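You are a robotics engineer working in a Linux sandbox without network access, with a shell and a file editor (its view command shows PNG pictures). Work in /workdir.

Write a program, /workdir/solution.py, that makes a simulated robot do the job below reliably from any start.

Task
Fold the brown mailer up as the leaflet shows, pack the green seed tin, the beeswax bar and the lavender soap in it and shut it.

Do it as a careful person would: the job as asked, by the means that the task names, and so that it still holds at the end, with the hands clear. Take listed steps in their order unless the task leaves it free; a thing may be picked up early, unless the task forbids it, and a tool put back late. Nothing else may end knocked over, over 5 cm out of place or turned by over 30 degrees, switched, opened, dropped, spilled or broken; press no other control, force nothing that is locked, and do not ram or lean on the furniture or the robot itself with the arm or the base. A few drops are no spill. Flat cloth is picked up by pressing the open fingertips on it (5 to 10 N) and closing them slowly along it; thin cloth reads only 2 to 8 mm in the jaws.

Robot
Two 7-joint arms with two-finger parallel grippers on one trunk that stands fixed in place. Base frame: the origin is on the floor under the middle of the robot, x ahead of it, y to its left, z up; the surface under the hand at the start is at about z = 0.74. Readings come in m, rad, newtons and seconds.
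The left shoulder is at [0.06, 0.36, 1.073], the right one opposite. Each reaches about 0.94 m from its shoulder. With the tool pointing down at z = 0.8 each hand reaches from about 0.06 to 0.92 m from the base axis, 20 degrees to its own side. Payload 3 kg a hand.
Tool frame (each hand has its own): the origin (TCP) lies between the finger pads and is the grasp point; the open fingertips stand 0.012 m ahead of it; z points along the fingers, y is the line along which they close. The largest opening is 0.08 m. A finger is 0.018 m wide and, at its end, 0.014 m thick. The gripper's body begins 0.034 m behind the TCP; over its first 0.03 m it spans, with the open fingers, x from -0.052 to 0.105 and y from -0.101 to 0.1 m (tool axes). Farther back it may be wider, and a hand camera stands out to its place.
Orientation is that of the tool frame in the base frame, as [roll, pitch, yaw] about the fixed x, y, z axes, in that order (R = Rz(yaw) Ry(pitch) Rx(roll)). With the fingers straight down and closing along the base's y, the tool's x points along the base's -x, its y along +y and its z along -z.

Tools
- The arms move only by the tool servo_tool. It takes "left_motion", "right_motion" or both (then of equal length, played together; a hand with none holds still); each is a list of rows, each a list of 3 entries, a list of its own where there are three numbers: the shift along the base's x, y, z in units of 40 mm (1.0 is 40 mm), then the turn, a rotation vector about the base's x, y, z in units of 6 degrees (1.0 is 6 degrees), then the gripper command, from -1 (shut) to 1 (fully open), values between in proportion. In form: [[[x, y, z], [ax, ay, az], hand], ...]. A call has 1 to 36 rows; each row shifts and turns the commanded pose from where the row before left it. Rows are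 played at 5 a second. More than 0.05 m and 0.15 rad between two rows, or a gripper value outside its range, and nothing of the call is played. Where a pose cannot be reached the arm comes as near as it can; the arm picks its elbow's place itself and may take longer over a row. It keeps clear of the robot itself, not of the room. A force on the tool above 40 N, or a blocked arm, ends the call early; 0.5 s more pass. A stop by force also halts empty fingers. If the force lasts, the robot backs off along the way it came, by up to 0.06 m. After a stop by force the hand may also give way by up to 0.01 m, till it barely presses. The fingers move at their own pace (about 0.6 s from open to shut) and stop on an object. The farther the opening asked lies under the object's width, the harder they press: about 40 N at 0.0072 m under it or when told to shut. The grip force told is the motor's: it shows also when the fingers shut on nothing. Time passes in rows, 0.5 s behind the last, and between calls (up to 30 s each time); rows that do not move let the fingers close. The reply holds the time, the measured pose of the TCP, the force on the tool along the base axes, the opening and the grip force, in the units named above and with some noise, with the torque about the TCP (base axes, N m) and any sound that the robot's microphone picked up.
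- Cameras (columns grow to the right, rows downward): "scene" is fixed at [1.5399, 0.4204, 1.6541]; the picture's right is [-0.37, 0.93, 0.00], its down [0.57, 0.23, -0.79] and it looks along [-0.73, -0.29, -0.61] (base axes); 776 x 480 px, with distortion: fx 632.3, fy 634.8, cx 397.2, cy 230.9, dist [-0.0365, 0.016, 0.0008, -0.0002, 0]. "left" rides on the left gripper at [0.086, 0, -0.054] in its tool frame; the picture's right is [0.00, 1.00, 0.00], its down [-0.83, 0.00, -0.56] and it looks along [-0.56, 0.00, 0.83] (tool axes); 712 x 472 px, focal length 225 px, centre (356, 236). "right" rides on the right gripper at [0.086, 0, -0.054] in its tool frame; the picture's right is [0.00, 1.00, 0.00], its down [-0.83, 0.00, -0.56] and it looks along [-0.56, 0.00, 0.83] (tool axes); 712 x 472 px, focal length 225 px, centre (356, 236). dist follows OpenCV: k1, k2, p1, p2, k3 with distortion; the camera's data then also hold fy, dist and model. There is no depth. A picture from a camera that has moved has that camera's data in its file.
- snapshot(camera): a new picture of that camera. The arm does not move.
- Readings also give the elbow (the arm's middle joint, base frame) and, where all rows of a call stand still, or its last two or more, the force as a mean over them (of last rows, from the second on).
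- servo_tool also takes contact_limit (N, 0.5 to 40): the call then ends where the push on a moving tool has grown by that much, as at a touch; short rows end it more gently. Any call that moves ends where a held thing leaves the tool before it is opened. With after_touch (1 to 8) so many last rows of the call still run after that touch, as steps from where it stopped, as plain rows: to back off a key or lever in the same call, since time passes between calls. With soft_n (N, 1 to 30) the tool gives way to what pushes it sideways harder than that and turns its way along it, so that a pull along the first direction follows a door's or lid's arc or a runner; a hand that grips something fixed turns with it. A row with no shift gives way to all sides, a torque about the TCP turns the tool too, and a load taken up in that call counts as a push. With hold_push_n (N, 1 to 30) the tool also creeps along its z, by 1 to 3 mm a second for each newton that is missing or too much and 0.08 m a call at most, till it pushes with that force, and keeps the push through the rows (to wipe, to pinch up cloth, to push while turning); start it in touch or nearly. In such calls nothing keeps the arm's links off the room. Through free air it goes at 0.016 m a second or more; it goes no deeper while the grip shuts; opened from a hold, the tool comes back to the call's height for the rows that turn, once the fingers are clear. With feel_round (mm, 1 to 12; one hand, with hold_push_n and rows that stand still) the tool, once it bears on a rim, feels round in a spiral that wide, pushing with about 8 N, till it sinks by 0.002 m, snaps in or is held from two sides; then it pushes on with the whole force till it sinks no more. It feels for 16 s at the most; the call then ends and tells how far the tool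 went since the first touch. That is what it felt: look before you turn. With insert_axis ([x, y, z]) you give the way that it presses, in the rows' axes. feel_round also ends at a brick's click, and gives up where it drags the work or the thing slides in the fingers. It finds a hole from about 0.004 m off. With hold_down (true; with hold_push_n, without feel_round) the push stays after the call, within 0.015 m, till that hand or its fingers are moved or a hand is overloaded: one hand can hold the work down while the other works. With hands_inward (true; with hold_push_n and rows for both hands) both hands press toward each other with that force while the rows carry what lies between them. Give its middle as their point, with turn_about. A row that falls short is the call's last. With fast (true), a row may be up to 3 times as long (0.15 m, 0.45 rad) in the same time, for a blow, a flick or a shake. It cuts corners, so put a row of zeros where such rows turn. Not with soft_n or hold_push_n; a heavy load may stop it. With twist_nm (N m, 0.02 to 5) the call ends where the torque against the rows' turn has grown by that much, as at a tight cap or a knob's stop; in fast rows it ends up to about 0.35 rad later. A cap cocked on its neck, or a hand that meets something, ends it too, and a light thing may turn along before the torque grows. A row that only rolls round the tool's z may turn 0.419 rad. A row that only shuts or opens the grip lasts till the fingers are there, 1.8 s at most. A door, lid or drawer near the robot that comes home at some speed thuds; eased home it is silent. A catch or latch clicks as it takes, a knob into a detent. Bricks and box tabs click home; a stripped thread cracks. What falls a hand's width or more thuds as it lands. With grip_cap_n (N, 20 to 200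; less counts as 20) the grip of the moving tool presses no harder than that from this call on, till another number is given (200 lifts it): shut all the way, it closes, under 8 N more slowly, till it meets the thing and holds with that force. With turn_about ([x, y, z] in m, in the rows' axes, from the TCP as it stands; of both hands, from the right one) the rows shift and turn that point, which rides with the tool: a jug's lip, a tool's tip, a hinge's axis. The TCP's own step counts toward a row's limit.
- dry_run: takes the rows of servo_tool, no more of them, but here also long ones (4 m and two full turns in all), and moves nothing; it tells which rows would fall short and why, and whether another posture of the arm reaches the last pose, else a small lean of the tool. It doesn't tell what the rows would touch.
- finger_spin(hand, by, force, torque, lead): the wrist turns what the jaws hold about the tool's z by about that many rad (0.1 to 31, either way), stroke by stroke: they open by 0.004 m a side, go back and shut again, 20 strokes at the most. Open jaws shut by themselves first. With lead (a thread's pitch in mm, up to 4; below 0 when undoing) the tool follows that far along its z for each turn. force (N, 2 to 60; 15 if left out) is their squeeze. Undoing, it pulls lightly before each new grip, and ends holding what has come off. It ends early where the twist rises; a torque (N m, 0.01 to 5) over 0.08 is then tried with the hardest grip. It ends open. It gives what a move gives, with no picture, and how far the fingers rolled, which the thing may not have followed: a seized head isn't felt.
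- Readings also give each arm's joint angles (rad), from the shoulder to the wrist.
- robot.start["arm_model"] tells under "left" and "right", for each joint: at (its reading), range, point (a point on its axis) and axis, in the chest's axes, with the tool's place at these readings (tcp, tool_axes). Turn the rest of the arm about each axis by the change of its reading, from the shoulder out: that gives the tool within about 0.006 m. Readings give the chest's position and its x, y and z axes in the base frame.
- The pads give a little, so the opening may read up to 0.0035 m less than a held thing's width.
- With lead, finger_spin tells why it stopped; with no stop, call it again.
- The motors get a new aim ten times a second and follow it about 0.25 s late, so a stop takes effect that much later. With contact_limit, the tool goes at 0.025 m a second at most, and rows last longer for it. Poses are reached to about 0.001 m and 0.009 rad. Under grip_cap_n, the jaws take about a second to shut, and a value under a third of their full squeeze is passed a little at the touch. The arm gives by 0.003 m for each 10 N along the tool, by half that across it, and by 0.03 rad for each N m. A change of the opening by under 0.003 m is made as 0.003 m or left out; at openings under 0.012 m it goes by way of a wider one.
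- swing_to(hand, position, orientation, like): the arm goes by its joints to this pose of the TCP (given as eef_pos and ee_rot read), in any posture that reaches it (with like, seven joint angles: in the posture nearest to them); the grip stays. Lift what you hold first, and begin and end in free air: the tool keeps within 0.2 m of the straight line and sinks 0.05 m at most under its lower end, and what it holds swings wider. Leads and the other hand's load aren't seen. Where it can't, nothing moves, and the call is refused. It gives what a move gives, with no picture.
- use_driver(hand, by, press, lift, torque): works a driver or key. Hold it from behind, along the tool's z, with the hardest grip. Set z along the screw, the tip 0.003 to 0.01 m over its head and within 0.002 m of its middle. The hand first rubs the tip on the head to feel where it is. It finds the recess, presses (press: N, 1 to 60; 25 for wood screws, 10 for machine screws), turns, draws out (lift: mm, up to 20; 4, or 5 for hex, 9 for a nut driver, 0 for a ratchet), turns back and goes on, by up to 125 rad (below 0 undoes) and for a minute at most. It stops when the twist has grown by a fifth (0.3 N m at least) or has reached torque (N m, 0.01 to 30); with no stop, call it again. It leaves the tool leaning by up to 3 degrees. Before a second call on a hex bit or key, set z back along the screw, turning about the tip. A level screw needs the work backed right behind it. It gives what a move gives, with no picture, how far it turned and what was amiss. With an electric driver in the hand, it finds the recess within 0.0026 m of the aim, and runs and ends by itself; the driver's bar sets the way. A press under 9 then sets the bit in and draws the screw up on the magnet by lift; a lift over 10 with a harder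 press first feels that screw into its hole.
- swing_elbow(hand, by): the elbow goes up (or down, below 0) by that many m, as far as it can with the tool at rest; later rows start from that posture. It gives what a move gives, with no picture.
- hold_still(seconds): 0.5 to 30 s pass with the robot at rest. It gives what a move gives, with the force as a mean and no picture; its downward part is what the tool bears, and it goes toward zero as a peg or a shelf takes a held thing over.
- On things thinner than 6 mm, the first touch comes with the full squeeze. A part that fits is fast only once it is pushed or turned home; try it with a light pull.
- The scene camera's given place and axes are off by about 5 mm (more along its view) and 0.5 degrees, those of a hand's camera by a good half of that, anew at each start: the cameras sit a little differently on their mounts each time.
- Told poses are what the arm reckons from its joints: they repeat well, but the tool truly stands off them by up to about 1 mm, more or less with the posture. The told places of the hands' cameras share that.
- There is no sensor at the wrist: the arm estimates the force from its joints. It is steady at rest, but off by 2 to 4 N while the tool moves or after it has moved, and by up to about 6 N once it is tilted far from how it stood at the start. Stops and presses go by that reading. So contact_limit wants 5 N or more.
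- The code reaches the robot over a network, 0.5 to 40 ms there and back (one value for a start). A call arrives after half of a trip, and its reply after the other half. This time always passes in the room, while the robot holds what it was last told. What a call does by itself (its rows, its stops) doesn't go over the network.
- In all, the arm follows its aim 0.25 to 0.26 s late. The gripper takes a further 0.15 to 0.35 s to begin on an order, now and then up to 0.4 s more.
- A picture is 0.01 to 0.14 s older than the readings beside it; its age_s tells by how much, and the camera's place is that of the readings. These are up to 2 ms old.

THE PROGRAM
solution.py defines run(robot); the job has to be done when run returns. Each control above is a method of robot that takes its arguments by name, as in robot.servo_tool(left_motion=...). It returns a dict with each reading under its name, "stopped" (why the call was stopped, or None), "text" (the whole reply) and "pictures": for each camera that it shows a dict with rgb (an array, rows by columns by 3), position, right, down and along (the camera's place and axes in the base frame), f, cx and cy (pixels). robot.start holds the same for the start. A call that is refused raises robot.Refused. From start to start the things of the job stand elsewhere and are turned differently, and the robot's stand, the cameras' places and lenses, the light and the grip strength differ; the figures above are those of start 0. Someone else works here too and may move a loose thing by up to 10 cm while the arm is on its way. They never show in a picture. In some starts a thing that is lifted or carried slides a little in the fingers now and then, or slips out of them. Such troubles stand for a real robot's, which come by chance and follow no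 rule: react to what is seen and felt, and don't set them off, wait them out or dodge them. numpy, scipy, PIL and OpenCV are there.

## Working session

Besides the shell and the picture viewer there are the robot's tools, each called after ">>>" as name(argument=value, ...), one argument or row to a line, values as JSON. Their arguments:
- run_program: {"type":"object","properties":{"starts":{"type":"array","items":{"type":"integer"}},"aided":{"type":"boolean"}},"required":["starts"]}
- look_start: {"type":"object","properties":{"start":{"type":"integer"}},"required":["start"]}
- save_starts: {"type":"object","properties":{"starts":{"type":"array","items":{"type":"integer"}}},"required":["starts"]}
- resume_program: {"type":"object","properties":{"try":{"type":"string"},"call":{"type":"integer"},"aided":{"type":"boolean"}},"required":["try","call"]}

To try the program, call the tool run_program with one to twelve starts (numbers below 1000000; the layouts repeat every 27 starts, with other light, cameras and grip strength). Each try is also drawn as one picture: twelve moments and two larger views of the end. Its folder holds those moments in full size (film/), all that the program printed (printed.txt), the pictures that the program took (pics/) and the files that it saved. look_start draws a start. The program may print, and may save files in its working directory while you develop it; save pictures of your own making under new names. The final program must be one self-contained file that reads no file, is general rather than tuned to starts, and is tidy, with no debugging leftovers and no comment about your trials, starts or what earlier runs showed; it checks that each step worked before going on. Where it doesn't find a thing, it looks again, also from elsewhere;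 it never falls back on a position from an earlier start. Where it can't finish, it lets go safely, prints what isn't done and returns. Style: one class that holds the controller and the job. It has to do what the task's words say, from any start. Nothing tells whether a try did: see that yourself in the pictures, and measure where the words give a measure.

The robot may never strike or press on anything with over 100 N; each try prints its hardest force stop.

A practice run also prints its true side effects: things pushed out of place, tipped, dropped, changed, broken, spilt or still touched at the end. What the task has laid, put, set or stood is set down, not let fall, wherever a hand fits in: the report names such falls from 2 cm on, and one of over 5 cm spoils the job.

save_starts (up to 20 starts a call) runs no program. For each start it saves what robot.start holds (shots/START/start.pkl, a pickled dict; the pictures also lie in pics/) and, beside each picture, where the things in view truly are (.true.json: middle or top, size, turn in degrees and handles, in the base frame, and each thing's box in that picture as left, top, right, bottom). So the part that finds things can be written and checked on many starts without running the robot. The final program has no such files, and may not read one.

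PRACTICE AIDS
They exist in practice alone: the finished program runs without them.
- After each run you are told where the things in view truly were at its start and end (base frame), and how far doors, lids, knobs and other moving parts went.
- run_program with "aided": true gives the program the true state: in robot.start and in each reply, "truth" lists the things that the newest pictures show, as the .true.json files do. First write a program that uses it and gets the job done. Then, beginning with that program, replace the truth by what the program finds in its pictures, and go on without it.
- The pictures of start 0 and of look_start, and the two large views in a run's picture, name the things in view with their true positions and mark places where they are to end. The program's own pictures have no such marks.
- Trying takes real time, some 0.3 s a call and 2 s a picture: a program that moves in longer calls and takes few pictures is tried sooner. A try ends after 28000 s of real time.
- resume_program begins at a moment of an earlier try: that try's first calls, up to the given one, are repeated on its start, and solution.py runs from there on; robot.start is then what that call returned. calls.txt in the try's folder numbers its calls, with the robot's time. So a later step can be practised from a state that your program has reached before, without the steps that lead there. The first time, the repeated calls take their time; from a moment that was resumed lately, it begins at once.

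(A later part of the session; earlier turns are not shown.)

```bash
cd /workdir; cat src/f_fold.py
```

```text
    # ------------------------------------------------------------------ poses about the mailer

    @staticmethod
    def finger_extent(axes, normal):
        """How far the shut fingertips reach from their middle along a direction."""
        return 9.6 * abs(normal @ axes[:, 0]) + 12 * abs(normal @ axes[:, 1])

    @staticmethod
    def on_wall(side, angle, radius, lean, x=0.0, camera=None, extent=8.0):
        """Fingertips against the outside of the front (-1) or back (1) wall, at a radius from its crease."""
        y = 51.5 + radius * cos(angle) + 1.5 * sin(angle) + extent * cos(lean)
        z = 1.5 + radius * sin(angle) - 1.5 * cos(angle) - extent * sin(lean)
        return np.array([x, side * y, z]), down(90 * side if camera is None else camera, lean * side), 0

    def on_ear(self, side, wall, wall_angle, angle, radius, height, axes):
        """Fingertips against the outside of an ear of the front (-1) or back (1) wall."""
        up = np.array([0, wall * cos(wall_angle), sin(wall_angle)])
        inward = np.array([0, -wall * sin(wall_angle), cos(wall_angle)])
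        out = np.array([side, 0, 0])
        normal = out * sin(angle) - inward * cos(angle)
        touch = (side * 90, wall * 51.5, 1.5) + up * height + radius * (out * cos(angle) + inward * sin(angle))
        return touch + normal * (1.5 + self.finger_extent(axes, normal)), axes, 0

    @staticmethod
    def tilted(side, tilt, pose):
        """A pose carried along as one side of the mailer is raised about the opposite edge of its floor."""
        spin, edge = turn(y=-side * tilt), np.array([-side * 93, 0, 0])
        return (edge + spin @ (pose[0] - edge), spin @ pose[1], *pose[2:])

    def on_flap(self, side, outer, bend, radius, lean, deeper=0.0, tilt=0.0, y=0.0, gap=0.0, out=0.0):
        """The back of a finger against a side flap's inner wall, which is bent against its outer wall."""
        x, z = (93.3, 1.5) + sum(length * np.array([cos(angle), sin(angle)]) for length, angle in (
            (58, outer), (6.9, outer + bend / 2), (radius, outer + bend), (1.5, outer + bend - 90)))
        axes = down(-90, 0, side * lean)
        touch = self.tilted(side, tilt, (np.array([side * x, y, z]), axes))[0]
        behind = (12 + gap / 2) * np.array([side * cos(lean), 0, -sin(lean)])
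        return touch + behind + deeper * axes[:, 2] + (side * out, 0, 0), axes, gap

    @staticmethod
    def astride(side, x, z, gap, lean=0.0):
        """The jaws astride a side wall, with the outer finger's pad at x and z."""
        return np.array([side * (x - gap / 2 * cos(lean)), 0, z + gap / 2 * sin(lean)]), down(-90, 0, side * lean)

    @staticmethod
    def on_lid(angle, height):
        """A point up the lid, which stands at an angle, and the ways up it and out of its inside."""
        up = np.array([0, -sin(angle - 1.5), cos(angle - 1.5)])
        return (0, 53, 59.5) + height * up, up, np.array([0, -up[2], up[1]])

    def on_wing(self, side, angle, height, radius, lid, swivel, out=0.0):
        """A corner of the fingertips against the outside of a wing."""
        point, _, forward = self.on_lid(lid, height)
        outward = np.array([side, 0, 0])
        normal = outward * sin(angle) - forward * cos(angle)
        axes = turn(z=side * swivel) @ down(90 - 90 * side, 0, 42 * side)
        corner = axes @ (np.tanh(4 * normal @ axes) * (9.6, 12, 0))
        touch = point + outward * (82 + out) + radius * (outward * cos(angle) + forward * sin(angle))
        return touch + corner + normal * (1.5 + self.finger_extent(axes, normal) - normal @ corner), axes, 0

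    def on_tuck(self, lid, angle, radius, lean, off=0.0, deeper=0.0):
        """An edge of the fingertips on the outside of the tuck flap."""
        _, along, inward = self.on_lid(lid + angle, 0)
        axes = down(-90, -lean)
        touch = self.on_lid(lid, 99.6)[0] + radius * along - (1.5 + off) * inward + (0, deeper, 0)
        return touch + axes @ (-9 * np.tanh(8 * inward @ axes[:, 0]), 0, 0.6), axes, 0

    def round_tuck(self, lid, angle):
        """The jaws on both faces of the tuck flap, from its left corner."""
        along = self.on_lid(lid + angle, 0)[1]
        return self.on_lid(lid, 99.6)[0] + 26 * along + (-58, 0, 0), turn(x=lid + angle - 1.5) @ down(0, 0, -55)

    def round_front(self, x, camera, lean=0.0, height=38.0):
        """The jaws on both faces of the front wall, from above."""
        angle = np.clip(self.angle("front"), 78, 92)
        return np.array([x, -51.5 - (height + 5) / np.tan(np.radians(angle)), height]), down(camera, angle - 90, lean)

    # ------------------------------------------------------------------ holding and moving the mailer

    def take_hold(self, hand, pose, *then, partner=()):
        """Close the jaws on card at the pose that a function gives, after a close look."""
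        def back(distance):
            tip, axes = pose()
            return tip - distance * axes[:, 2], axes, 36

        self.come(hand, raised(back(35), 35), pose(), *then, partner=partner)
        self.look()
        self.work(hand, back(35))
        if self.work(hand, pose(), step=8, contact_limit=7):
            raise RuntimeError("the fingers came down on the card")
        self.grip(hand, 0)
        if not 1.2 < self.opening(hand) < 14:
            raise RuntimeError("the jaws missed the card")

    def front_hold(self, hand):
        side = SIDE[hand]
        return self.round_front(-56 * side, 90 + 90 * side, -30 * side)

    @staticmethod
    def side_hold(hand):
        return np.array([-90.0 * SIDE[hand], -22, 42]), down(-90, -38)

    def settle(self, poses, outline, yaw):
        """Move the mailer to where these poses can be taken, unless they can be here."""
        upright = self.angle("front") > 66
        yaw = yaw if upright and abs(wrap(self.yaw - yaw - 5)) > 18 else self.yaw
        near = self.centre if yaw == self.yaw else np.array([max(self.work_place[0][0], 560 - yaw / 1.7), self.centre[1], 0])
        stations = self.stations(poses, outline, yaw, near, stay=35 * (yaw == self.yaw), swivels=(0, -10, 10) if upright else (0,))
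        place, yaw = self.first_free(stations)
        if np.linalg.norm(place - self.centre) < 13 and yaw == self.yaw:
            return
        if upright:
            self.carry(place, yaw)
        else:
            self.drag(place)
        self.review()

    def drag(self, place):
        """Slide the mailer along under a fingertip on its floor."""
        way = [(np.array([0, -8, 6]) + t * self.local(place), down(-90)) for t in np.linspace(0, 1, 4)]
        hand = min(HANDS, key=lambda hand: self.effort(hand, [self.world(pose) for pose in way]))
        self.make_way(hand, place)
        self.pin(hand, *way[0][0][:2], way[0][1], 9, *way)
        self.shift(hand, 1.08 * (place - self.centre), step=6)
        self.state[:2] = place[:2]
        self.lift_off(100)

    def carry(self, place, yaw):
        """Move and turn the mailer by its front wall, just clear of the table."""
        by = wrap(yaw - self.yaw)
        options = []
        for hand, camera in itertools.product(HANDS, (0, 180)):
            tip, axes = self.round_front(0, camera)
            way = [((place - self.centre) * t @ turn(z=self.yaw) + turn(z=by * t) @ tip + 7 * UP, turn(z=by * t) @ axes)
                   for t in np.linspace(0, 1, 7)]
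            cost = self.effort(hand, [self.world(pose) for pose in way])
            room = min(self.hand_room(*self.world(pose)) for pose in way)
            options.append((cost + 8 * max(0, 15 - room), hand, camera, way))
        _, hand, camera, way = min(options, key=lambda option: option[0])
        self.make_way(hand, place)
        self.take_hold(hand, lambda: self.round_front(0, camera), *way)
        tip, axes = self.aim[hand]
        by, start = wrap(yaw - self.yaw), self.centre
        way = [(start + (place - start) * t + turn(z=by * t) @ (tip - start), turn(z=by * t) @ axes) for t in np.linspace(0, 1, 7)]
        try:
            stop = self.go(hand, *[raised(pose, 7) for pose in way], step=14, sweep=4)
        finally:
            by = turn_between(axes, self.pose(hand)[1])[2]
            self.state[:3] = *(self.pose(hand)[0] + turn(z=by) @ (start - tip))[:2], self.yaw + by
        if stop:
            raise RuntimeError(stop)
        self.go(hand, way[-1], step=2, contact_limit=8)
        self.let_go(hand)

    # ------------------------------------------------------------------ laying the blank out

    def plan_work(self):
        """Choose where the blank is to lie, and map how far each cell of the table is out of the work's way."""
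        circle = [(233 * cos(angle), 37 + 233 * sin(angle), 0) for angle in range(0, 360, 15)]
        poses = {"right": [(PIVOT, down(-90, -8)), self.on_wall(-1, 1, 68, 3, 30), self.on_wall(-1, 1, 66, 0, 30, 0),
                           self.on_wall(-1, 55, 45, 22, 30), self.on_wall(-1, 135, 45, 24, 30)],
                 "left": [(np.array([-25, 12, 6]), down(90, 22)), self.on_wall(1, 8, 215, 42)]}
        self.work_place = place, yaw = self.stations(poses, circle, 0, np.array([560, self.centre[1], 0]), GOODS)[0][1:]
        _, aside, turned = self.stations(self.crease_poses(), BLANK, yaw, place, GOODS, stay=35)[0]
        pivot = place + turn(z=yaw) @ PIVOT
        drag = pivot - self.world((PIVOT, np.eye(3)))[0]
        free = np.any([self.footprint(self.centre + t * drag, self.yaw) | self.footprint(place + 1.1 * t * (aside - place), turned)
                       for t in np.linspace(0, 1, 5)], 0)
        free |= self.stencil([self.oblong(110, 420, 210)], place, yaw)
        free |= (np.linalg.norm(GRID - pivot[:2], axis=2) < 233) | self.stencil([self.oblong(220, 470, 20)], place, 0)
        behind = (GRID[..., 0] > place[0]) & (np.abs(GRID[..., 1] - place[1]) < 200)
        self.siding = self.distance_to(free | behind)

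    def lay_out(self):
        """Pin the blank with one fingertip, drag it to its place and push it round the pin with the other hand."""
        place, yaw = self.work_place
        goal = place + turn(z=yaw) @ PIVOT
        for _ in range(24):
            pivot = self.centre + turn(z=self.yaw) @ PIVOT
            drag, by = goal - pivot, wrap(yaw - self.yaw)
            there = np.linalg.norm(drag) < 16
            if there and abs(by) < 5:
                break
            hand = "right" if there or self.spare_reach("right", pivot, down(-90, -8)) > 12 else "left"
            axes = down(90 * SIDE[hand], 8 * SIDE[hand])
            if hand != self.pressing or np.linalg.norm(self.aim[hand][0] - pivot) > 32:
                if self.pressing:
                    self.lift_off(40)
                if self.aim[hand][0][2] > 60 or np.linalg.norm(self.aim[hand][0] - pivot) > 120:
                    self.park(OTHER[hand], least=350 if hand == "left" else -np.inf)
                    pushes = [(goal + 200 * turn(z=angle)[:, 0], down(90)) for angle in (130, 80, 30) if hand == "right"]
                    self.travel(hand, (pivot + 70 * UP, axes, 0), (pivot, axes), (goal, axes), partner=pushes)
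                    self.look()
                pivot = self.centre + turn(z=self.yaw) @ PIVOT
                self.go(hand, (pivot + 30 * UP, axes), (pivot + 6 * UP, axes), step=15)
                self.press(hand, 9)
                self.look()
            elif there:
                self.push_round(1.1 * by)
            else:
                self.go(hand, (self.aim[hand][0] + drag * (1.15, 1.15, 0), axes), step=6)
                self.state[:2] += drag[:2]
                self.look()
        if self.pressing:
            self.lift_off(50)
        self.review()
        if self.in_the_way():
            self.clear_table()

    def push_round(self, by):
        """One stroke of the left fingertips on an edge of the blank, round the pin of the right ones."""
        sense = np.sign(by)
        pin = self.pose("right")[0] * (1, 1, 0)
        edges = (((188, -47), (0, -1), 70), ((-188, 47), (0, 1), 70), ((81, 224), (1, 0), 45), ((-137, -76), (-1, 0), 40),
                 ((101, -105.7), (0.07, -1), 20), ((-118, 191), (-0.3, 0.95), 14))
        other = self.spheres("right", self.joints("right"))
        options = []
        for (edge, normal, most), camera in itertools.product(edges, (60, 90, 120)):
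            point, normal = (np.array([sense * x, y, 0]) @ turn(z=-self.yaw) for x, y in (edge, normal))
            arm = self.centre + point - pin
            axes, way = down(camera), []
            for angle in np.linspace(0, np.clip(by, -most, most), int(min(abs(by), most) / 6) + 2):
                spin = turn(z=angle)
                tip = pin + spin @ (arm + normal * self.finger_extent(axes, spin @ normal)) + 0.6 * UP
                spoke, outward = bearing(tip - pin), np.hypot(*(tip - SHOULDER["left"])[:2])
                beside = abs(wrap(spoke - camera)) < 75 and wrap(spoke - bearing(pin - SHOULDER["left"]) - 60) > -8
                balls = np.vstack([self.hand_at(tip + rise * UP, axes) for rise in (0, 70, 140)])
                room = min(self.hand_room(tip, axes), self.apart(balls, other).min() - 12, outward - 315)
                if not beside or min(self.spare_reach("left", tip, axes), room) < 12:
                    break
                way.append((tip, axes, 0))
                reached = angle
            if len(way) > 1:
                cost = self.posture("left", way[::4] + way[-1:])[0] / 3 + 100 * (edge in self.balked)
                options.append((abs(reached) - cost, abs(reached), way, edge, normal))
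        for _, angle, way, edge, normal in sorted(options, key=lambda option: -option[0]):
            start = way[0][0] + 10 * normal, *way[0][1:]
            end = way[-1][0] + 10 * turn(z=sense * angle) @ normal, *way[-1][1:]
            if any(self.routes("left", [raised(start, 50), start, *way[::4]])):
                break
        else:
            raise RuntimeError("no edge of the blank is in reach")
        self.balked.add(edge)
        self.travel("left", raised(start, 50), start, *way[::4])
        away = end[0] + (end[0] - pin) / 8 + 90 * UP, end[1]
        self.go("left", raised(start, 10), raised(start, 4), step=12)
        self.go("left", start, *way, end, step=7)
        self.go("left", raised(end, 20), away, step=12)
        self.balked.clear()
        by = 0.9 * sense * angle
        self.state[:3] = *(pin + turn(z=by) @ (self.centre - pin) - angle / 3.5 * turn(z=by / 2) @ normal)[:2], self.yaw + by
        self.look()

    # ------------------------------------------------------------------ front and back walls

    def pin(self, hand, x, y, axes, force, *then, partner=()):
        """Come over a point of the mailer, look, and press it on the table."""
        low = np.array([x, y, 11.0]), axes, 0
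        self.come(hand, raised(low, 80), low, *then, partner=partner)
        self.look()
        self.work(hand, raised(low, 40), low, step=15)
        self.press(hand, force)

    def rub(self, angle, radius=55):
        return self.on_wall(-1, angle, radius, -1, 30, 0, 12)
< truncated lines 265-374 >
...hand = "right" if side > 0 else "left"

        def back(angle, radius, height, swivel, lean_y, lean_x, wall):
            return self.on_ear(side, 1, wall, angle, radius, height, down(-90 + side * swivel, lean_y, side * lean_x))

        def front(angle, radius, height, lean_y, lean_x):
            return self.on_ear(side, -1, 87, angle, radius, height, down(-90, lean_y, side * lean_x))

        def beside(x, y, z, axes=down(-90 + side * 20, -2, 25 * side)):
            return np.array([side * x, y, z]), axes, 0

        behind = [beside(175, 30, 100), beside(160, 60, 30), beside(158, 81, 16), beside(135, 81, 15)]
        backs = [back(*values) for values in (
            (15, 43, 14, 20, 0, 25, 85), (30, 41, 14, 15, 2, 25, 88), (45, 40, 14, 5, 0, 25, 88), (60, 39, 14, 0, -8, 25, 88),
            (75, 38, 15, 0, -13, 23, 88), (90, 36, 16, 0, -14, 20, 88), (120, 33, 18, 0, -14, 10, 83),
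            (140, 31, 21, 0, -14, 5, 76), (155, 31, 23, 0, -12, 2, 70), (165, 31, 25, 0, -10, 0, 66))]
        fronts = [front(*values) for values in (
            (-28, 38, 24, -3, 18), (0, 36, 24, -3, 18), (30, 35, 24, -3, 20), (60, 34, 24, -3, 22), (90, 34, 24, -3, 22),
            (120, 33, 24, 0, 16), (140, 33, 26, 0, 12), (155, 33, 28, 2, 10), (165, 33, 29, 3, 8))]
        poses = self.roll_poses(side)
        poses[hand] += [behind[2], backs[-1], fronts[0]]
        self.settle(poses, FLAPS, -90)
        way = behind + backs[::3] + fronts[::4]
        self.take_hold(OTHER[hand], partial(self.front_hold, OTHER[hand]), partner=way)
        self.come(hand, *way)
        self.look()
        if self.angle(("back ear", side)) < 80:
            self.work(hand, *behind[1:], step=12)
            self.work(hand, *backs, step=7)
            self.wait(10)
            away = beside(120, 8, 25, down(-90, -14, 20 * side)), beside(135, -20, 75, fronts[0][1])
            self.work(hand, *backs[7:4:-1], *away, step=9)
            self.expect({("back ear", side): 97, "back": 69})
        if self.angle(("front ear", side)) < 80:
            self.work(hand, raised(fronts[0], 50), fronts[0], step=15)
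            self.work(hand, *fronts[1:], step=7)
            self.wait(10)
            self.work(hand, *fronts[6:3:-1], beside(120, -22, 30, fronts[4][1]), beside(135, -30, 100, fronts[4][1]), step=9)
            self.expect({("front ear", side): 98})
        self.let_go(OTHER[hand])
        self.review(("back ear", side), ("front ear", side), "back")

    def right_back_wall(self, hand):
        """Bending the ears has pushed the back wall out: pull it upright again by one of them."""
        side = -SIDE[hand]
        crease = np.array([0, 51.5, 1.5])

        def on_ear(wall):
            spin = turn(x=wall - 69)
            return crease + spin @ (side * 86, -9.5, 40.5), spin @ down(-90, 8)

        wall = self.angle("back")
        self.come(hand, (*raised(on_ear(wall), 55), 28), on_ear(wall), on_ear(97))
        self.work(hand, on_ear(wall), step=10)
        self.grip(hand, 0, 20)
        self.work(hand, *map(on_ear, np.linspace(wall, 97, 4)), step=4, sweep=4)
        self.wait(8)
        self.grip(hand, 24)
        self.shift(hand, back=45, step=12)
        self.expect({"back": 85, ("back ear", side): 91})

    def roll_poses(self, side):
        hand = "right" if side > 0 else "left"
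        return {hand: [self.on_flap(side, 0, 0, 56.4, 25, 10, 10, -22, out=15), self.astride(side, 96, 10, 20)],
                OTHER[hand]: [self.front_hold(OTHER[hand])]}

    def roll_side(self, side):
        """Stand a side flap up, roll it over the ears and press its tab into the slot in the floor."""
        hand = "right" if side > 0 else "left"
        holder, clicks = OTHER[hand], self.clicks
        self.settle(self.roll_poses(side), FLAPS, -90)
        self.take_hold(holder, partial(self.front_hold, holder), partner=self.roll_poses(side)[hand])
        if self.angle("back") < 82:
            self.right_back_wall(hand)

        def flap(*values, **named):
            return self.on_flap(side, *values, **named)

        under = flap(0, 0, 56.4, 25, 10, 10, -22, out=15)
        if self.angle(("outer", side)) < 25:
            self.come(hand, raised(under, 70), under, flap(60, 40, 44, 18), self.astride(side, 96, 10, 20))
            self.look()
            hold = self.local(self.aim[holder][0]), turn(z=-self.yaw) @ self.aim[holder][1]
            self.move(**{hand: [self.world(under)], holder: [self.world(self.tilted(side, 10, hold))]}, step=12, sweep=2)
            lift = ((0, 0, 10, 10), (10, 2, 11, 7), (20, 8, 11, 3), (30, 15, 11, 0), (42, 24, 11, 0))
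            self.move(**{hand: [self.world(flap(outer, bend, 56.4, 25, deeper, tilt, -22)) for outer, bend, deeper, tilt in lift],
                         holder: [self.world(self.tilted(side, values[3], hold)) for values in lift]}, step=6, sweep=1.2)
            over = ((52, 33, 22, -18), (62, 42, 18, -12), (75, 52, 12, -6), (88, 65, 6, 0), (92, 80, 3, 0))
            self.work(hand, *[flap(outer, bend, 44, lean, y=y) for outer, bend, lean, y in over], step=8)
            self.wait(5)
            self.work(hand, flap(75, 62, 44, 10), flap(60, 52, 44, 12), flap(45, 45, 44, 12), flap(45, 45, 44, 12, out=25), step=12)
        else:
            self.come(hand, raised(flap(35, 45, 44, 12, out=35), 80), self.astride(side, 96, 10, 20))
            self.work(hand, flap(35, 45, 44, 12, out=35), step=12)
        self.work(hand, flap(45, 45, 44, 12, out=25, gap=54), step=12)
        self.grip(hand, 54)
        self.work(hand, *[flap(outer, bend, 46, 12, gap=54) for outer, bend in ((50, 50), (62, 55), (78, 65), (88, 78))], step=8)
        self.work(hand, self.astride(side, 103, 50, 54, 12), self.astride(side, 96.5, 48, 54, 12), step=4)
        for x, z, gap, lean in ((96.5, 38, 52, 6), (96.5, 30, 42, 0), (96.5, 24, 32, 0), (96, 21, 22, 0), (96, 21, 15, 0)):
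            self.insist(hand, self.astride(side, x, z, gap, lean), step=4)
            self.grip(hand, gap)
        # The palm bears on the wall while the jaws shut, so that the tab cannot skip over its slot.
        self.insist(hand, self.astride(side, 95.5, 21, 10), step=4)
        self.insist(hand, self.astride(side, 95.5, 12, 10), step=2)
        for force in (20, 28, 36):
            self.grip(hand, 0, force)
        self.insist(hand, self.astride(side, 95.5, 5, 10), step=1.5)
        self.grip(hand, 24)
        upright = down(-90)
        self.work(hand, (np.array([side * 90, 0, 30]), upright), (np.array([side * 88, 0, 85]), upright), step=10)
        self.grip(hand, 0)
        square = {(part, side): 90 for part in ("outer", "top", "inner", "front ear", "back ear")}
        self.expect({**square, "front": 89, "back": 89})
        self.let_go(holder)
        self.work(hand, (np.array([side * 88, 0, 68]), upright), step=10)
        for z in (53, 49.5, 46.5):
            self.work(hand, (np.array([side * 88, 0, z]), upright), step=1.5)
            if self.clicks > clicks:
                self.locked.update(square)
                break
        self.work(hand, (np.array([side * 88, 0, 62]), upright), (np.array([side * 88, 0, 100]), upright), step=12)
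        self.review(("outer", side))

    def insist(self, hand, pose, **options):
        """Go to a pose about the mailer, also where the card slides in the jaws on the way."""
        for _ in range(4):
            if not self.work(hand, pose, **options):
                return

    # ------------------------------------------------------------------ the lid

    def fold_wing(self, side):
        """Hold the far side wall and bend a wing round until it springs back to just inside square."""
        hand = "right" if side > 0 else "left"
        lid = self.angle("lid")

        def wing(*values, **named):
            return self.on_wing(side, *values, **named)

        start = min(-25, self.angle(("wing", side)) - 25)
        behind = [wing(start, 48, 38, lid, 0, out=45), wing(start, 48, 38, lid, 0)]
        # A flat wing draws the lid forward at first; one that has been bent before only pushes it back.
        drawn = (4, 10, 12, 12, 2, -5, -9, -11) if self.angle(("wing", side)) < 45 else (0, 0, 0, 0, -6, -12, -17, -20)
        way = [wing(angle, height, radius, lid + by, swivel) for by, (angle, height, radius, swivel) in zip(drawn, (
            (10, 48, 38, 0), (30, 45, 37, -5), (55, 40, 35, -20), (90, 34, 33, -45),
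            (120, 30, 32, -62), (140, 30, 32, -72), (150, 30, 32, -78), (155, 30, 32, -79)))]
        self.settle({hand: [behind[0], way[3], way[-1]], OTHER[hand]: [self.side_hold(OTHER[hand])]}, BOX, -90)
        self.take_hold(OTHER[hand], partial(self.side_hold, OTHER[hand]), partner=behind + way[1::2])
        self.come(hand, (np.array([side * 200, -20, 140]), behind[0][1], 0), *behind, *way[1::2])
        self.look()
        self.work(hand, behind[0])
        self.work(hand, behind[1], *way, step=8)
        self.wait(10)
        clear = wing(75, 34, 38, lid + 2, -45)
        self.work(hand, way[5], way[4], wing(90, 34, 33, lid + 2, -45), clear, step=10)
        self.work(hand, (clear[0] + (side * 60, -60, 30), clear[1]))
        self.expect({("wing", side): 96})
        self.let_go(OTHER[hand], 32)
        self.review(("wing", side), "lid")

    def fold_tuck(self):
        """Take the tuck flap by its faces and turn it forward."""
        way = [self.round_tuck(*values) for values in ((-28, 25), (-30, 50), (-30, 75), (-30, 90), (-30, 100))]
        poses = [self.round_tuck(-17, 0), *way[::2]]
        self.settle({"left": poses, "right": [self.side_hold("right")]}, BOX, -90)
        self.take_hold("right", partial(self.side_hold, "right"), partner=poses)
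        self.take_hold("left", lambda: self.round_tuck(self.angle("lid"), self.angle("tuck")), *way[::2])
        self.work("left", *way, step=8, sweep=4.5)
        self.wait(8)
        self.work("left", self.round_tuck(-28, 80), self.round_tuck(-26, 60), step=8, sweep=4.5)
        self.let_go("left")
        self.expect({"tuck": 53})
        self.let_go("right", 32)
        self.review("tuck", "lid")

    def shut(self):
        """Bring the lid down with one hand, steady it with the other while the flap is tucked in, and press it home."""
        def stop(z, y=64.5):
            return np.array([0, y, z]), down(90, 2), 0

        def on_top(z):
            return np.array([0, -37, z]), down(-90, -25), 0

        self.settle({"right": [self.on_tuck(-17, 53, 30, 0, 50), self.on_tuck(69, 111, 24, 30, deeper=-22), on_top(60)],
                     "left": [stop(11), stop(130, 100)]}, BOX, 0)
        lid, tuck = self.angle("lid"), self.angle("tuck")
        stages = (4, 70, 34, 0), (20, 76, 34, 0), (35, 78, 34, 0), (45, 78, 34, 10)
        farther = [values for values in stages if values[0] > lid + 12]
        sweep = [self.on_tuck(*values) for values in ((lid, tuck, 34, 0), (lid + 8, tuck + 9, 34, 0), *farther, (50, 78, 32, 15))]
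        self.come("right", raised(self.on_tuck(lid, tuck, 30, 0, 15), 40), *sweep[::2], self.on_tuck(52, 118, 30, 30), on_top(60),
                  partner=[stop(130, 120), stop(11)])
        self.work("right", self.on_tuck(lid, tuck, 30, 0, 15))
        self.work("right", *sweep, step=8)
        self.expect({"lid": 52, "tuck": 62})
        self.come("left", stop(130, 120), stop(11))
        self.look("lid", "tuck")
        self.work("left", stop(90, 78), step=20)
        self.work("left", stop(44, 78), stop(44), stop(34), step=5)
        afresh = ((48, 50, 26, 10, 6), (48, 50, 34, 5, 6), (50, 62, 34, 5), (50, 78, 32, 15))
        self.work("right", *[self.on_tuck(*values) for values in afresh], step=5)
        lag = 0.0
        for values, z in (((52, 95, 30, 25), 34), ((52, 110, 30, 30), 34), ((52, 118, 30, 30), 34), ((52, 118, 30, 30), 34),
                          ((57, 117, 28, 30), 29.5), ((62, 115, 26, 30), 25), ((66, 113, 25, 30), 21.5), ((69, 111, 24, 30), 19)):
            self.move([self.world(stop(z))], [self.world(self.on_tuck(*values, deeper=lag))], step=4)
            give = {hand: self.local(self.pose(hand)[0]) - self.local(self.aim[hand][0]) for hand in HANDS}
            lag = give["left"][1] - give["right"][1]
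            if lag > 14:
                raise RuntimeError("the tuck flap does not give")
        toward = turn(z=self.yaw)[:, 1]
        self.shift("right", -18 * toward, step=4)
        self.shift("right", -22 * toward + 40 * UP, step=10)
        self.work("left", stop(11), step=3)
        self.work("right", on_top(110))
        self.work("right", on_top(85), step=8)
        self.work("right", on_top(60), step=2.5)
        self.work("left", stop(11, 72), stop(100, 85), step=20)
        self.wait(5)
        self.work("right", on_top(75), step=3)
        self.work("right", on_top(120))
        self.expect({"lid": 91, "tuck": 92})
        self.review("lid", "tuck")

    # ------------------------------------------------------------------ the job

    def steps(self):
        """The job in the leaflet's order: what each step is, how it is done, how to tell that it is, and the creases it works."""
        def laid_out():
            return abs(wrap(self.yaw - self.work_place[1])) < 9 and np.linalg.norm(self.centre - self.work_place[0]) < 25

        def within(low, high, *creases):
            return lambda: all(low < self.angle(crease) < high for crease in creases)

        called = {1: "right", -1: "left"}
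        yield "finding the things", self.survey, lambda: self.siding is not None, ()
        yield "making room", self.clear_table, lambda: not self.in_the_way(), ()
        yield "laying the blank out", self.lay_out, laid_out, ()
        yield "raising the front wall", self.fold_front, within(68, 100, "front"), ("front",)
        yield "creasing the back wall", self.crease_back, within(28, 100, "back"), ("front", "back")
        yield "standing both walls up", self.fold_walls, within(79, 100, "front", "back"), ("front", "back", "lid")
        for side in (1, -1):
            ears = ("back ear", side), ("front ear", side)
            yield f"folding the {called[side]} ears in", partial(self.fold_ears, side), within(84, 125, *ears), ("back", *ears)
        for side in (-1, 1):
            flap = ("outer", side), ("top", side), ("inner", side)
            locked = partial(self.locked.issuperset, flap)
            yield f"locking the {called[side]} wall", partial(self.roll_side, side), locked, ("back", *flap)
        for side in (1, -1):
            wing = "wing", side
            yield f"folding the {called[side]} wing", partial(self.fold_wing, side), within(86, 115, wing), ("lid", wing)
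        yield "folding the tuck flap", self.fold_tuck, within(35, 90, "tuck"), ("lid", "tuck")
        for name in PLACES:
            yield "packing the " + name, partial(self.pack, name), lambda name=name: name not in self.goods, ()
        yield "shutting the lid", self.shut, lambda: self.angle("lid") > 86 and self.angle("tuck") > 72, ("lid", "tuck")
```

```bash
cd /workdir; awk '/== step 9/{f=1} f' runs/085_start0/log.txt | cut -c1-260 | head -90
```

```text
== step 9 locking the right wall at call 386
  387 670s travel:525<take_hold:1266<roll_side:1626 l [-73.2 -54.5 103.4] e F[-0.9 -0.2  2.3] g0.0  
  388 672s travel:532<take_hold:1266<roll_side:1626 l [-73.6 -53.5 103.6] e[-0.1  0.6  0.3] F[-1.  -0.   1.7] g36.0  
  391 LOOK look:924<take_hold:1267<roll_side:1626 1s [246, 220] moved [-0.3 -0.7  0.1]  ERR [0.3 0.6 0.2] liw=4
  392 673s take_hold:1268<roll_side:1626<tried:1853 l [-74.1 -52.5  67.8] e[-0.6  0.6 -0.5] F[0.1 0.3 1.9] g36.0  
  393 675s take_hold:1269<roll_side:1626<tried:1853 l [-55.8 -52.   38.1] e[0.2 0.4 0.1] F[-0.3 -0.4  0.8] g36.0  
  394 677s grip:450<take_hold:1271<roll_side:1626 l [-55.7 -52.   38.1] e[0.3 0.4 0.1] F[-0.5 -0.2  1. ] g2.9  [o89.5 t92.9 i86.4 x85.67 z2.82] 
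  395 679s travel:525<roll_side:1635<tried:1853 r [231.2 -22.2 109.7] e F[ 1.5 -1.   0.3] g0.0  
  398 LOOK look:924<roll_side:1636<tried:1853 1s [188, 188] moved [-0.   0.3  0.3]  ERR [ 0.2  0.2 -0.2] liw=4
  399 681s roll_side:1638<tried:1853 l [-63.7 -51.2  43.6] e[-0.6  0.8 -0.2] F[-0.8  0.1  1.6] g2.9 | r [231.3 -22.2  38.6] e[-0.3 -0.2 -0.7] F[ 1.7 -1.2  0.6] g0.0 y=72 tilt=10 
  400 686s roll_side:1640<tried:1853 l [-56.  -50.7  38.1] e[0.  1.3 0.1] F[-1.4  1.4  1.5] g2.9 | r [171.7 -22.4  81.6] e[ 0.7 -0.4 -0.2] F[ 2.  -1.   0.4] g0.0 row=45 rwt=10 riw=9 y=70 tilt=0 
  401 690s roll_side:1643<tried:1853 r [55.5 -0.5 71.9] e[ 0.3 -0.5  0.3] F[ 2.1 -1.3  3.4] g0.0 row=91 rwt=66 riw=11 x=616 yaw=-91 
  402 696s wait:453<roll_side:1644<tried:1853 l [-56.1 -50.6  37.9] e[-0.1  1.4 -0.1] F[-2.   0.3  1.5] g2.9 | r [55.4 -0.6 71.9] e[ 0.2 -0.6  0.3] F[ 1.4 -1.5  3.4] g0.0  
  403 699s roll_side:1645<tried:1853 r [174.4  -0.3  90.8] e[-0.8 -0.3  0.4] F[ 0.2 -0.1 -0.3] g0.0 row=51 rwt=37 riw=2 
  404 700s roll_side:1649<tried:1853 r [200.6  -0.2  84.6] e[-1.  -0.2 -0.2] F[ 0.3 -0.9 -0.8] g53.6  
  405 700s grip:450<roll_side:1650<tried:1853 r [200.6  -0.2  84.6] e[-1.  -0.2 -0.2] F[ 0.6 -0.9 -0.7] g53.6  
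  406 704s roll_side:1651<tried:1853 r [85.6  0.2 69.7] e[0.6 0.2 0.2] F[ 1.7 -1.9  1.7] g53.5 row=91 rwt=63 riw=7 
  407 706s roll_side:1652<tried:1853 r [70.7  0.  53.8] e[0.6 0.  0.2] F[ 1.5 -1.   1.9] g53.6 rwt=84 riw=9 
  408 708s insist:1681<roll_side:1654<tried:1853 r [70.   0.1 41.6] e[-0.6  0.1  0.9] F[ 0.8 -1.2  2.3] g53.8 rwt=98 riw=11 
  409 708s grip:450<roll_side:1655<tried:1853 r [70.1  0.2 41.6] e[-0.5  0.2  0.9] F[ 0.3 -1.4  2.1] g53.8  
  410 710s insist:1681<roll_side:1654<tried:1853 r [75.2  0.6 31.5] e[-0.3  0.6  1.5] F[ 1.5 -0.   3. ] g51.0 riw=29 
  411 711s grip:450<roll_side:1655<tried:1853 r [74.3  0.2 31.7] e[-1.2  0.2  1.7] F[-1. -1.  2.] g42.1 rfe=89 rbe=89 row=88 riw=36 y=72 STOP stopped in row 1 (left hand): the force on the tool passed its limit at 59 N (the readings are from after the 
TROUBLE RuntimeError('stopped in row 1 (left hand): the force on the tool passed its limit at 59 N (the readings are from after the stop); the commanded pose is now the measured one') move:422<go:433<grip:450<roll_side:1655
-- locking the right wall: fw=89 bw=89 lid=-21 rfe=89 rbe=89 row=88 rwt=98 riw=36 lfe=90 lbe=89 low=90 lwt=93 liw=87 x=615 y=72 yaw=-92 tinX=293 tinY=-57 barX=336 barY=-139 soapX=294 soapY=109 leafletX=482 leafletY=-362 est [614.   69.8 -92.1  89.5  89.1 -22.1
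  412 712s recover:1833<recover:1983<tried:1853 l [-56.6 -50.4  37.3] e[-0.1  0.1  0.2] F[1.7 0.8 1.4] g2.9 | r [74.7  0.4 31.8] e[0.5 0.2 0.1] F[-1.  -0.9  2.1] g42.1  
  413 713s wait:453<recover:1834<recover:1983 l [-56.7 -50.5  37.2] e[-0.2 -0.   0.1] F[1.2 0.9 1.1] g2.9 | r [74.8  0.4 32. ] e[0.6 0.2 0.3] F[-0.6 -1.   2.3] g42.1  
  414 714s grip:450<let_go:476<recover:1841 l [-56.8 -50.4  37.3] e[-0.3  0.1  0.2] F[-0.3  0.6  2.1] g18.9 riw=33 y=69 
  415 716s let_go:477<recover:1841<recover:1983 l [-96.6 -52.3 107.1] e[-0.3 -0.4  0.6] F[-0.2  0.6  1.1] g18.9  
  416 718s grip:450<let_go:478<recover:1841 l [-96.7 -51.9 107.4] e[-0.4 -0.1  0.9] F[-0.3  0.6  1.6] g0.0  
  417 719s grip:450<let_go:476<recover:1841 r [75.   0.6 32.5] e[0.8 0.4 0.8] F[ 0.7 -0.4  2. ] g58.1 riw=29 
  418 721s let_go:477<recover:1841<recover:1983 r [ 75.8   0.3 111.5] e[ 0.7  0.1 -0.2] F[ 1.7 -0.8 -0.2] g58.1 row=52 rwt=57 riw=17 
  419 724s grip:450<let_go:478<recover:1841 r [ 75.4   0.9 111.6] e[ 0.3  0.7 -0.1] F[ 2.3 -0.7  0.5] g0.1  
  420 726s rise:447<recover:1845<recover:1983 l [-97.2 -52.  236.8] e[-0.9 -0.1  0.3] F[-0.2 -0.4  1.1] g0.0  
  421 728s rise:447<recover:1845<recover:1983 r [ 76.    0.6 241.3] e[ 0.9  0.4 -0.4] F[ 1.7 -0.4  1.3] g0.1  
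  422 731s travel:525<park:560<review:933 r [203.3 -86.6 314.8] e F[-0.3 -1.1  0.1] g0.1  
  423 732s travel:525<park:560<review:933 l [-196.9 -101.7  315.3] e F[ 0.4 -0.3  1. ] g0.0  
  426 LOOK review:935<recover:1846<recover:1983 2s [179, 16] moved [-0.   0.9  0.2] bw=88 row=82 ERR [-0.2  1.1 -0.1] rfe=5 rbe=4 row=30 rwt=-58 riw=-18
  427 736s travel:525<take_hold:1266<roll_side:1626 l [-73.7 -51.4 103.6] e F[-0.2  0.5  1.9] g0.0  
  428 738s travel:532<take_hold:1266<roll_side:1626 l [-73.3 -51.8 103.3] e[ 0.2  0.1 -0. ] F[-0.5  0.7  1.4] g36.0  
  431 LOOK look:924<take_hold:1267<roll_side:1626 1s [190, -18] moved [ 0.6 -0.6  0.3]  ERR [0.4 0.6 0.2] rfe=4 row=31 rwt=-58 riw=-18
  432 740s take_hold:1268<roll_side:1626<tried:1853 l [-73.7 -52.6  68.5] e[-0.2 -0.4  0.2] F[-0.5 -0.8  2.1] g36.0  
  433 742s take_hold:1269<roll_side:1626<tried:1853 l [-55.8 -52.6  37.6] e[ 0.2 -0.7 -0.4] F[-0.4 -0.   1.6] g36.0  
  434 743s grip:450<take_hold:1271<roll_side:1626 l [-55.8 -52.5  37.7] e[ 0.2 -0.6 -0.3] F[-0.5 -0.4  1.5] g2.9 x=613 [o89.5 t92.7 i86.6 x85.67 z2.85] 
  435 745s travel:525<roll_side:1647<tried:1853 r [200.5  -0.1 161.3] e F[ 1.2 -1.2  0.7] g0.1  
  436 747s roll_side:1648<tried:1853 r [200.5   0.1  81.9] e[0.1 0.1 0.7] F[ 1.2 -1.2  1. ] g0.1  
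  437 748s roll_side:1649<tried:1853 r [201.8  -0.   85.2] e[ 0.2 -0.   0.4] F[ 0.6 -1.6  0.9] g53.6  
  438 749s grip:450<roll_side:1650<tried:1853 r [201.8  -0.   85.1] e[ 0.2 -0.   0.3] F[ 0.7 -1.6  0.9] g53.6  
  439 753s roll_side:1651<tried:1853 r [85.3 -0.  69.9] e[ 0.3 -0.   0.4] F[0.8 0.2 1.5] g53.6 row=72 rwt=73 riw=20 
  440 755s roll_side:1652<tried:1853 r [69.   0.6 65.8] e[-1.1  0.6 12.1] F[ 3.3 -6.4 21.7] g53.3 row=85 rwt=89 riw=17 
  441 757s insist:1681<roll_side:1654<tried:1853 r [68.8  2.7 64. ] e[-1.9  2.7 23.2] F[ 0.6 -0.1  4.8] g53.6 row=81 rwt=84 STOP stopped in row 4 (right hand): the force on the tool passed its limit at 40 N (the readings are from after the
TROUBLE RuntimeError('stopped in row 4 (right hand): the force on the tool passed its limit at 40 N (the readings are from after the stop); the commanded pose is now the measured one') move:422<go:433<work:437<insist:1681<roll_side:1654
-- locking the right wall: fw=90 bw=89 lid=-21 rfe=89 rbe=89 row=81 rwt=84 riw=17 lfe=90 lbe=89 low=90 lwt=93 liw=87 x=614 y=70 yaw=-91 tinX=293 tinY=-57 barX=336 barY=-139 soapX=294 soapY=109 leafletX=482 leafletY=-362 est [614.6  70.2 -91.7  89.5  88.7 -20.5
  442 757s recover:1833<recover:1983<tried:1853 l [-56.2 -52.5  37.7] e[ 0.  -0.3  0. ] F[-0.9 -0.7  1.7] g2.9 | r [69.   2.2 64.3] e[ 0.2 -0.5  0.3] F[ 0.9 -0.8  5.2] g53.6  
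  443 759s wait:453<recover:1834<recover:1983 l [-56.3 -52.4  37.8] e[-0.1 -0.2  0.1] F[-0.9 -0.4  1.6] g2.9 | r [69.   2.2 64.3] e[ 0.2 -0.5  0.3] F[ 1.  -0.8  5.2] g53.6  
  444 760s grip:450<let_go:476<recover:1841 r [68.6  2.2 64.9] e[-0.1 -0.5  0.9] F[ 1.3 -1.6  3.6] g69.7 row=74 rwt=76 
  445 763s let_go:477<recover:1841<recover:1983 r [ 76.7   1.4 142.5] e[ 0.4 -0.8 -1.1] F[ 1.  -0.6  0.5] g69.7 rwt=57 
  446 766s grip:450<let_go:478<recover:1841 r [ 76.7   1.3 142.4] e[ 0.4 -0.9 -1.2] F[ 1.  -0.7  0.1] g0.0  
  447 767s grip:450<let_go:476<recover:1841 l [-56.2 -52.2  37.7] e[-0.  0. -0.] F[-0.   0.1  1.6] g18.9  
  448 769s let_go:477<recover:1841<recover:1983 l [-96.8 -52.9 106.7] e[-0.5  0.1 -0.2] F[ 0.7 -1.1  2.2] g18.9  
  449 771s grip:450<let_go:478<recover:1841 l [-95.7 -52.4 105.9] e[ 0.6  0.5 -1. ] F[ 0.5 -0.6  2.1] g0.0  
  450 773s rise:447<recover:1845<recover:1983 r [ 77.1   1.3 273.1] e[ 0.8 -1.  -0.5] F[ 0.7 -0.4  0.9] g0.0  
  451 775s rise:447<recover:1845<recover:1983 l [-96.1 -53.3 235.9] e[ 0.3 -0.4 -1. ] F[0.4 0.6 0.4] g0.0  
  452 778s travel:525<park:560<review:933 r [202.8 -88.6 314.8] e F[ 0.2 -0.5 -0.1] g0.0  
  453 779s travel:525<park:560<review:933 l [-196.9 -100.6  315.1] e F[0. 2. 1.] g0.0 row=52 
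  456 LOOK review:935<recover:1846<recover:1983 2s [183, 108] moved [-0.7  1.4  0. ] bw=88 row=82 ERR [0.5 1.2 0.1] row=30 rwt=-57 riw=-19
  457 783s travel:525<take_hold:1266<roll_side:1626 l [-73.3 -51.9 103.2] e F[-0.9 -0.1  2.5] g0.0  
  458 784s travel:532<take_hold:1266<roll_side:1626 l [-73.3 -51.9 103.2] e[ 0.2 -0.2 -0.1] F[-1.3 -0.1  2.3] g36.0  
  461 LOOK look:924<take_hold:1267<roll_side:1626 1s [188, -24] moved [ 0.2 -0.9  0.3]  ERR [0.7 0.3 0.4] row=31 rwt=-58 riw=-19
  462 786s take_hold:1268<roll_side:1626<tried:1853 l [-73.8 -51.3  68.8] e[-0.3 -0.   0.5] F[0.6 0.7 2. ] g36.0  
  463 788s take_hold:1269<roll_side:1626<tried:1853 l [-56.3 -51.4  37.6] e[-0.3 -0.  -0.4] F[-0.6  0.5  2.7] g36.0  
  464 790s grip:450<take_hold:1271<roll_side:1626 l [-56.3 -51.4  37.7] e[-0.3  0.  -0.3] F[-0.6 -0.   3.1] g2.9  [o89.5 t92.7 i86.6 x85.67 z2.85] 
  465 792s travel:525<roll_side:1647<tried:1853 r [200.8   0.2 160.9] e F[ 0.9 -1.6  1.1] g0.0  
  466 794s roll_side:1648<tried:1853 r [200.   -0.5  81.6] e[-0.3 -0.5  0.4] F[ 1.6 -1.5  2.1] g0.0  
  467 795s roll_side:1649<tried:1853 r [200.9  -0.2  84.9] e[-0.7 -0.2  0.1] F[ 1.5 -1.1  1.5] g53.8  
  468 796s grip:450<roll_side:1650<tried:1853 r [200.9  -0.2  84.9] e[-0.7 -0.2  0.1] F[ 1.5 -1.1  1.5] g53.8  
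  469 800s roll_side:1651<tried:1853 r [83.9  0.  69.7] e[-1.2  0.   0.2] F[ 0.8 -0.9  1.2] g53.6 row=72 rwt=73 riw=20 
  470 802s roll_side:1652<tried:1853 r [68.7  0.6 65.9] e[-1.3  0.6 12.3] F[ 3.8 -6.  21.9] g53.3 row=84 rwt=89 riw=16 
  471 803s insist:1681<roll_side:1654<tried:1853 r [67.4  2.3 63.8] e[-3.2  2.3 23.1] F[2.5 0.3 4.3] g53.8 row=81 rwt=83 riw=17 STOP stopped in row 4 (right hand): the force on the tool passed its limit at 42 N (the readings are from after the
TROUBLE RuntimeError('stopped in row 4 (right hand): the force on the tool passed its limit at 42 N (the readings are from after the stop); the commanded pose is now the measured one') move:422<go:433<work:437<insist:1681<roll_side:1654
-- locking the right wall: fw=90 bw=89 lid=-21 rfe=89 rbe=89 row=81 rwt=83 riw=17 lfe=90 lbe=89 low=90 lwt=93 liw=87 x=614 y=71 yaw=-91 tinX=293 tinY=-57 barX=336 barY=-139 soapX=294 soapY=109 leafletX=482 leafletY=-362 est [614.1  70.7 -91.4  90.2  89.  -20.8
  472 804s recover:1833<recover:1983<tried:1853 l [-56.9 -51.5  37.8] e[ 0.1 -0.2  0. ] F[-1.8 -1.1  1.9] g2.9 | r [67.2  2.2 63.9] e[-0.2 -0.1  0.1] F[2.1 0.3 5.2] g53.8  
  473 806s wait:453<recover:1834<recover:1983 l [-56.8 -51.4  37.9] e[ 0.2 -0.1  0.1] F[-1.7 -0.9  1.9] g2.9 | r [67.2  2.2 63.9] e[-0.2 -0.1  0.1] F[2.4 0.3 5.2] g53.8  
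  474 808s grip:450<let_go:476<recover:1841 r [67.2  2.1 65.6] e[-0.2 -0.2  1.8] F[ 1.8 -0.2  2.6] g69.9 row=76 rwt=69 
  475 810s let_go:477<recover:1841<recover:1983 r [ 74.3   0.8 141.7] e[ 0.3 -0.8 -1.8] F[ 0.6 -0.7  0.6] g69.7 rwt=57 
  476 813s grip:450<let_go:478<recover:1841 r [ 74.2   0.7 141.8] e[ 0.2 -0.9 -1.7] F[ 0.4 -1.   1. ] g0.0  
  477 814s grip:450<let_go:476<recover:1841 l [-56.4 -51.4  37.3] e[ 0.6 -0.1 -0.5] F[ 0.1 -0.5  2. ] g18.9  
  478 816s let_go:477<recover:1841<recover:1983 l [-96.4 -51.4 107.1] e[ 0.5  0.1 -0. ] F[0.2 0.5 1.3] g18.9  
  479 818s grip:450<let_go:478<recover:1841 l [-96.4 -51.5 107.1] e[ 0.5  0.  -0. ] F[0.3 0.4 1.6] g0.0  
  480 820s rise:447<recover:1845<recover:1983 r [ 74.4   1.3 271.3] e[ 0.4 -0.4 -2.2] F[ 0.8 -0.5  0.7] g0.0  
  481 823s rise:447<recover:1845<recover:1983 l [-95.9 -51.4 236.6] e[ 1.   0.1 -0.5] F[0.2 0.4 1.2] g0.0  
```

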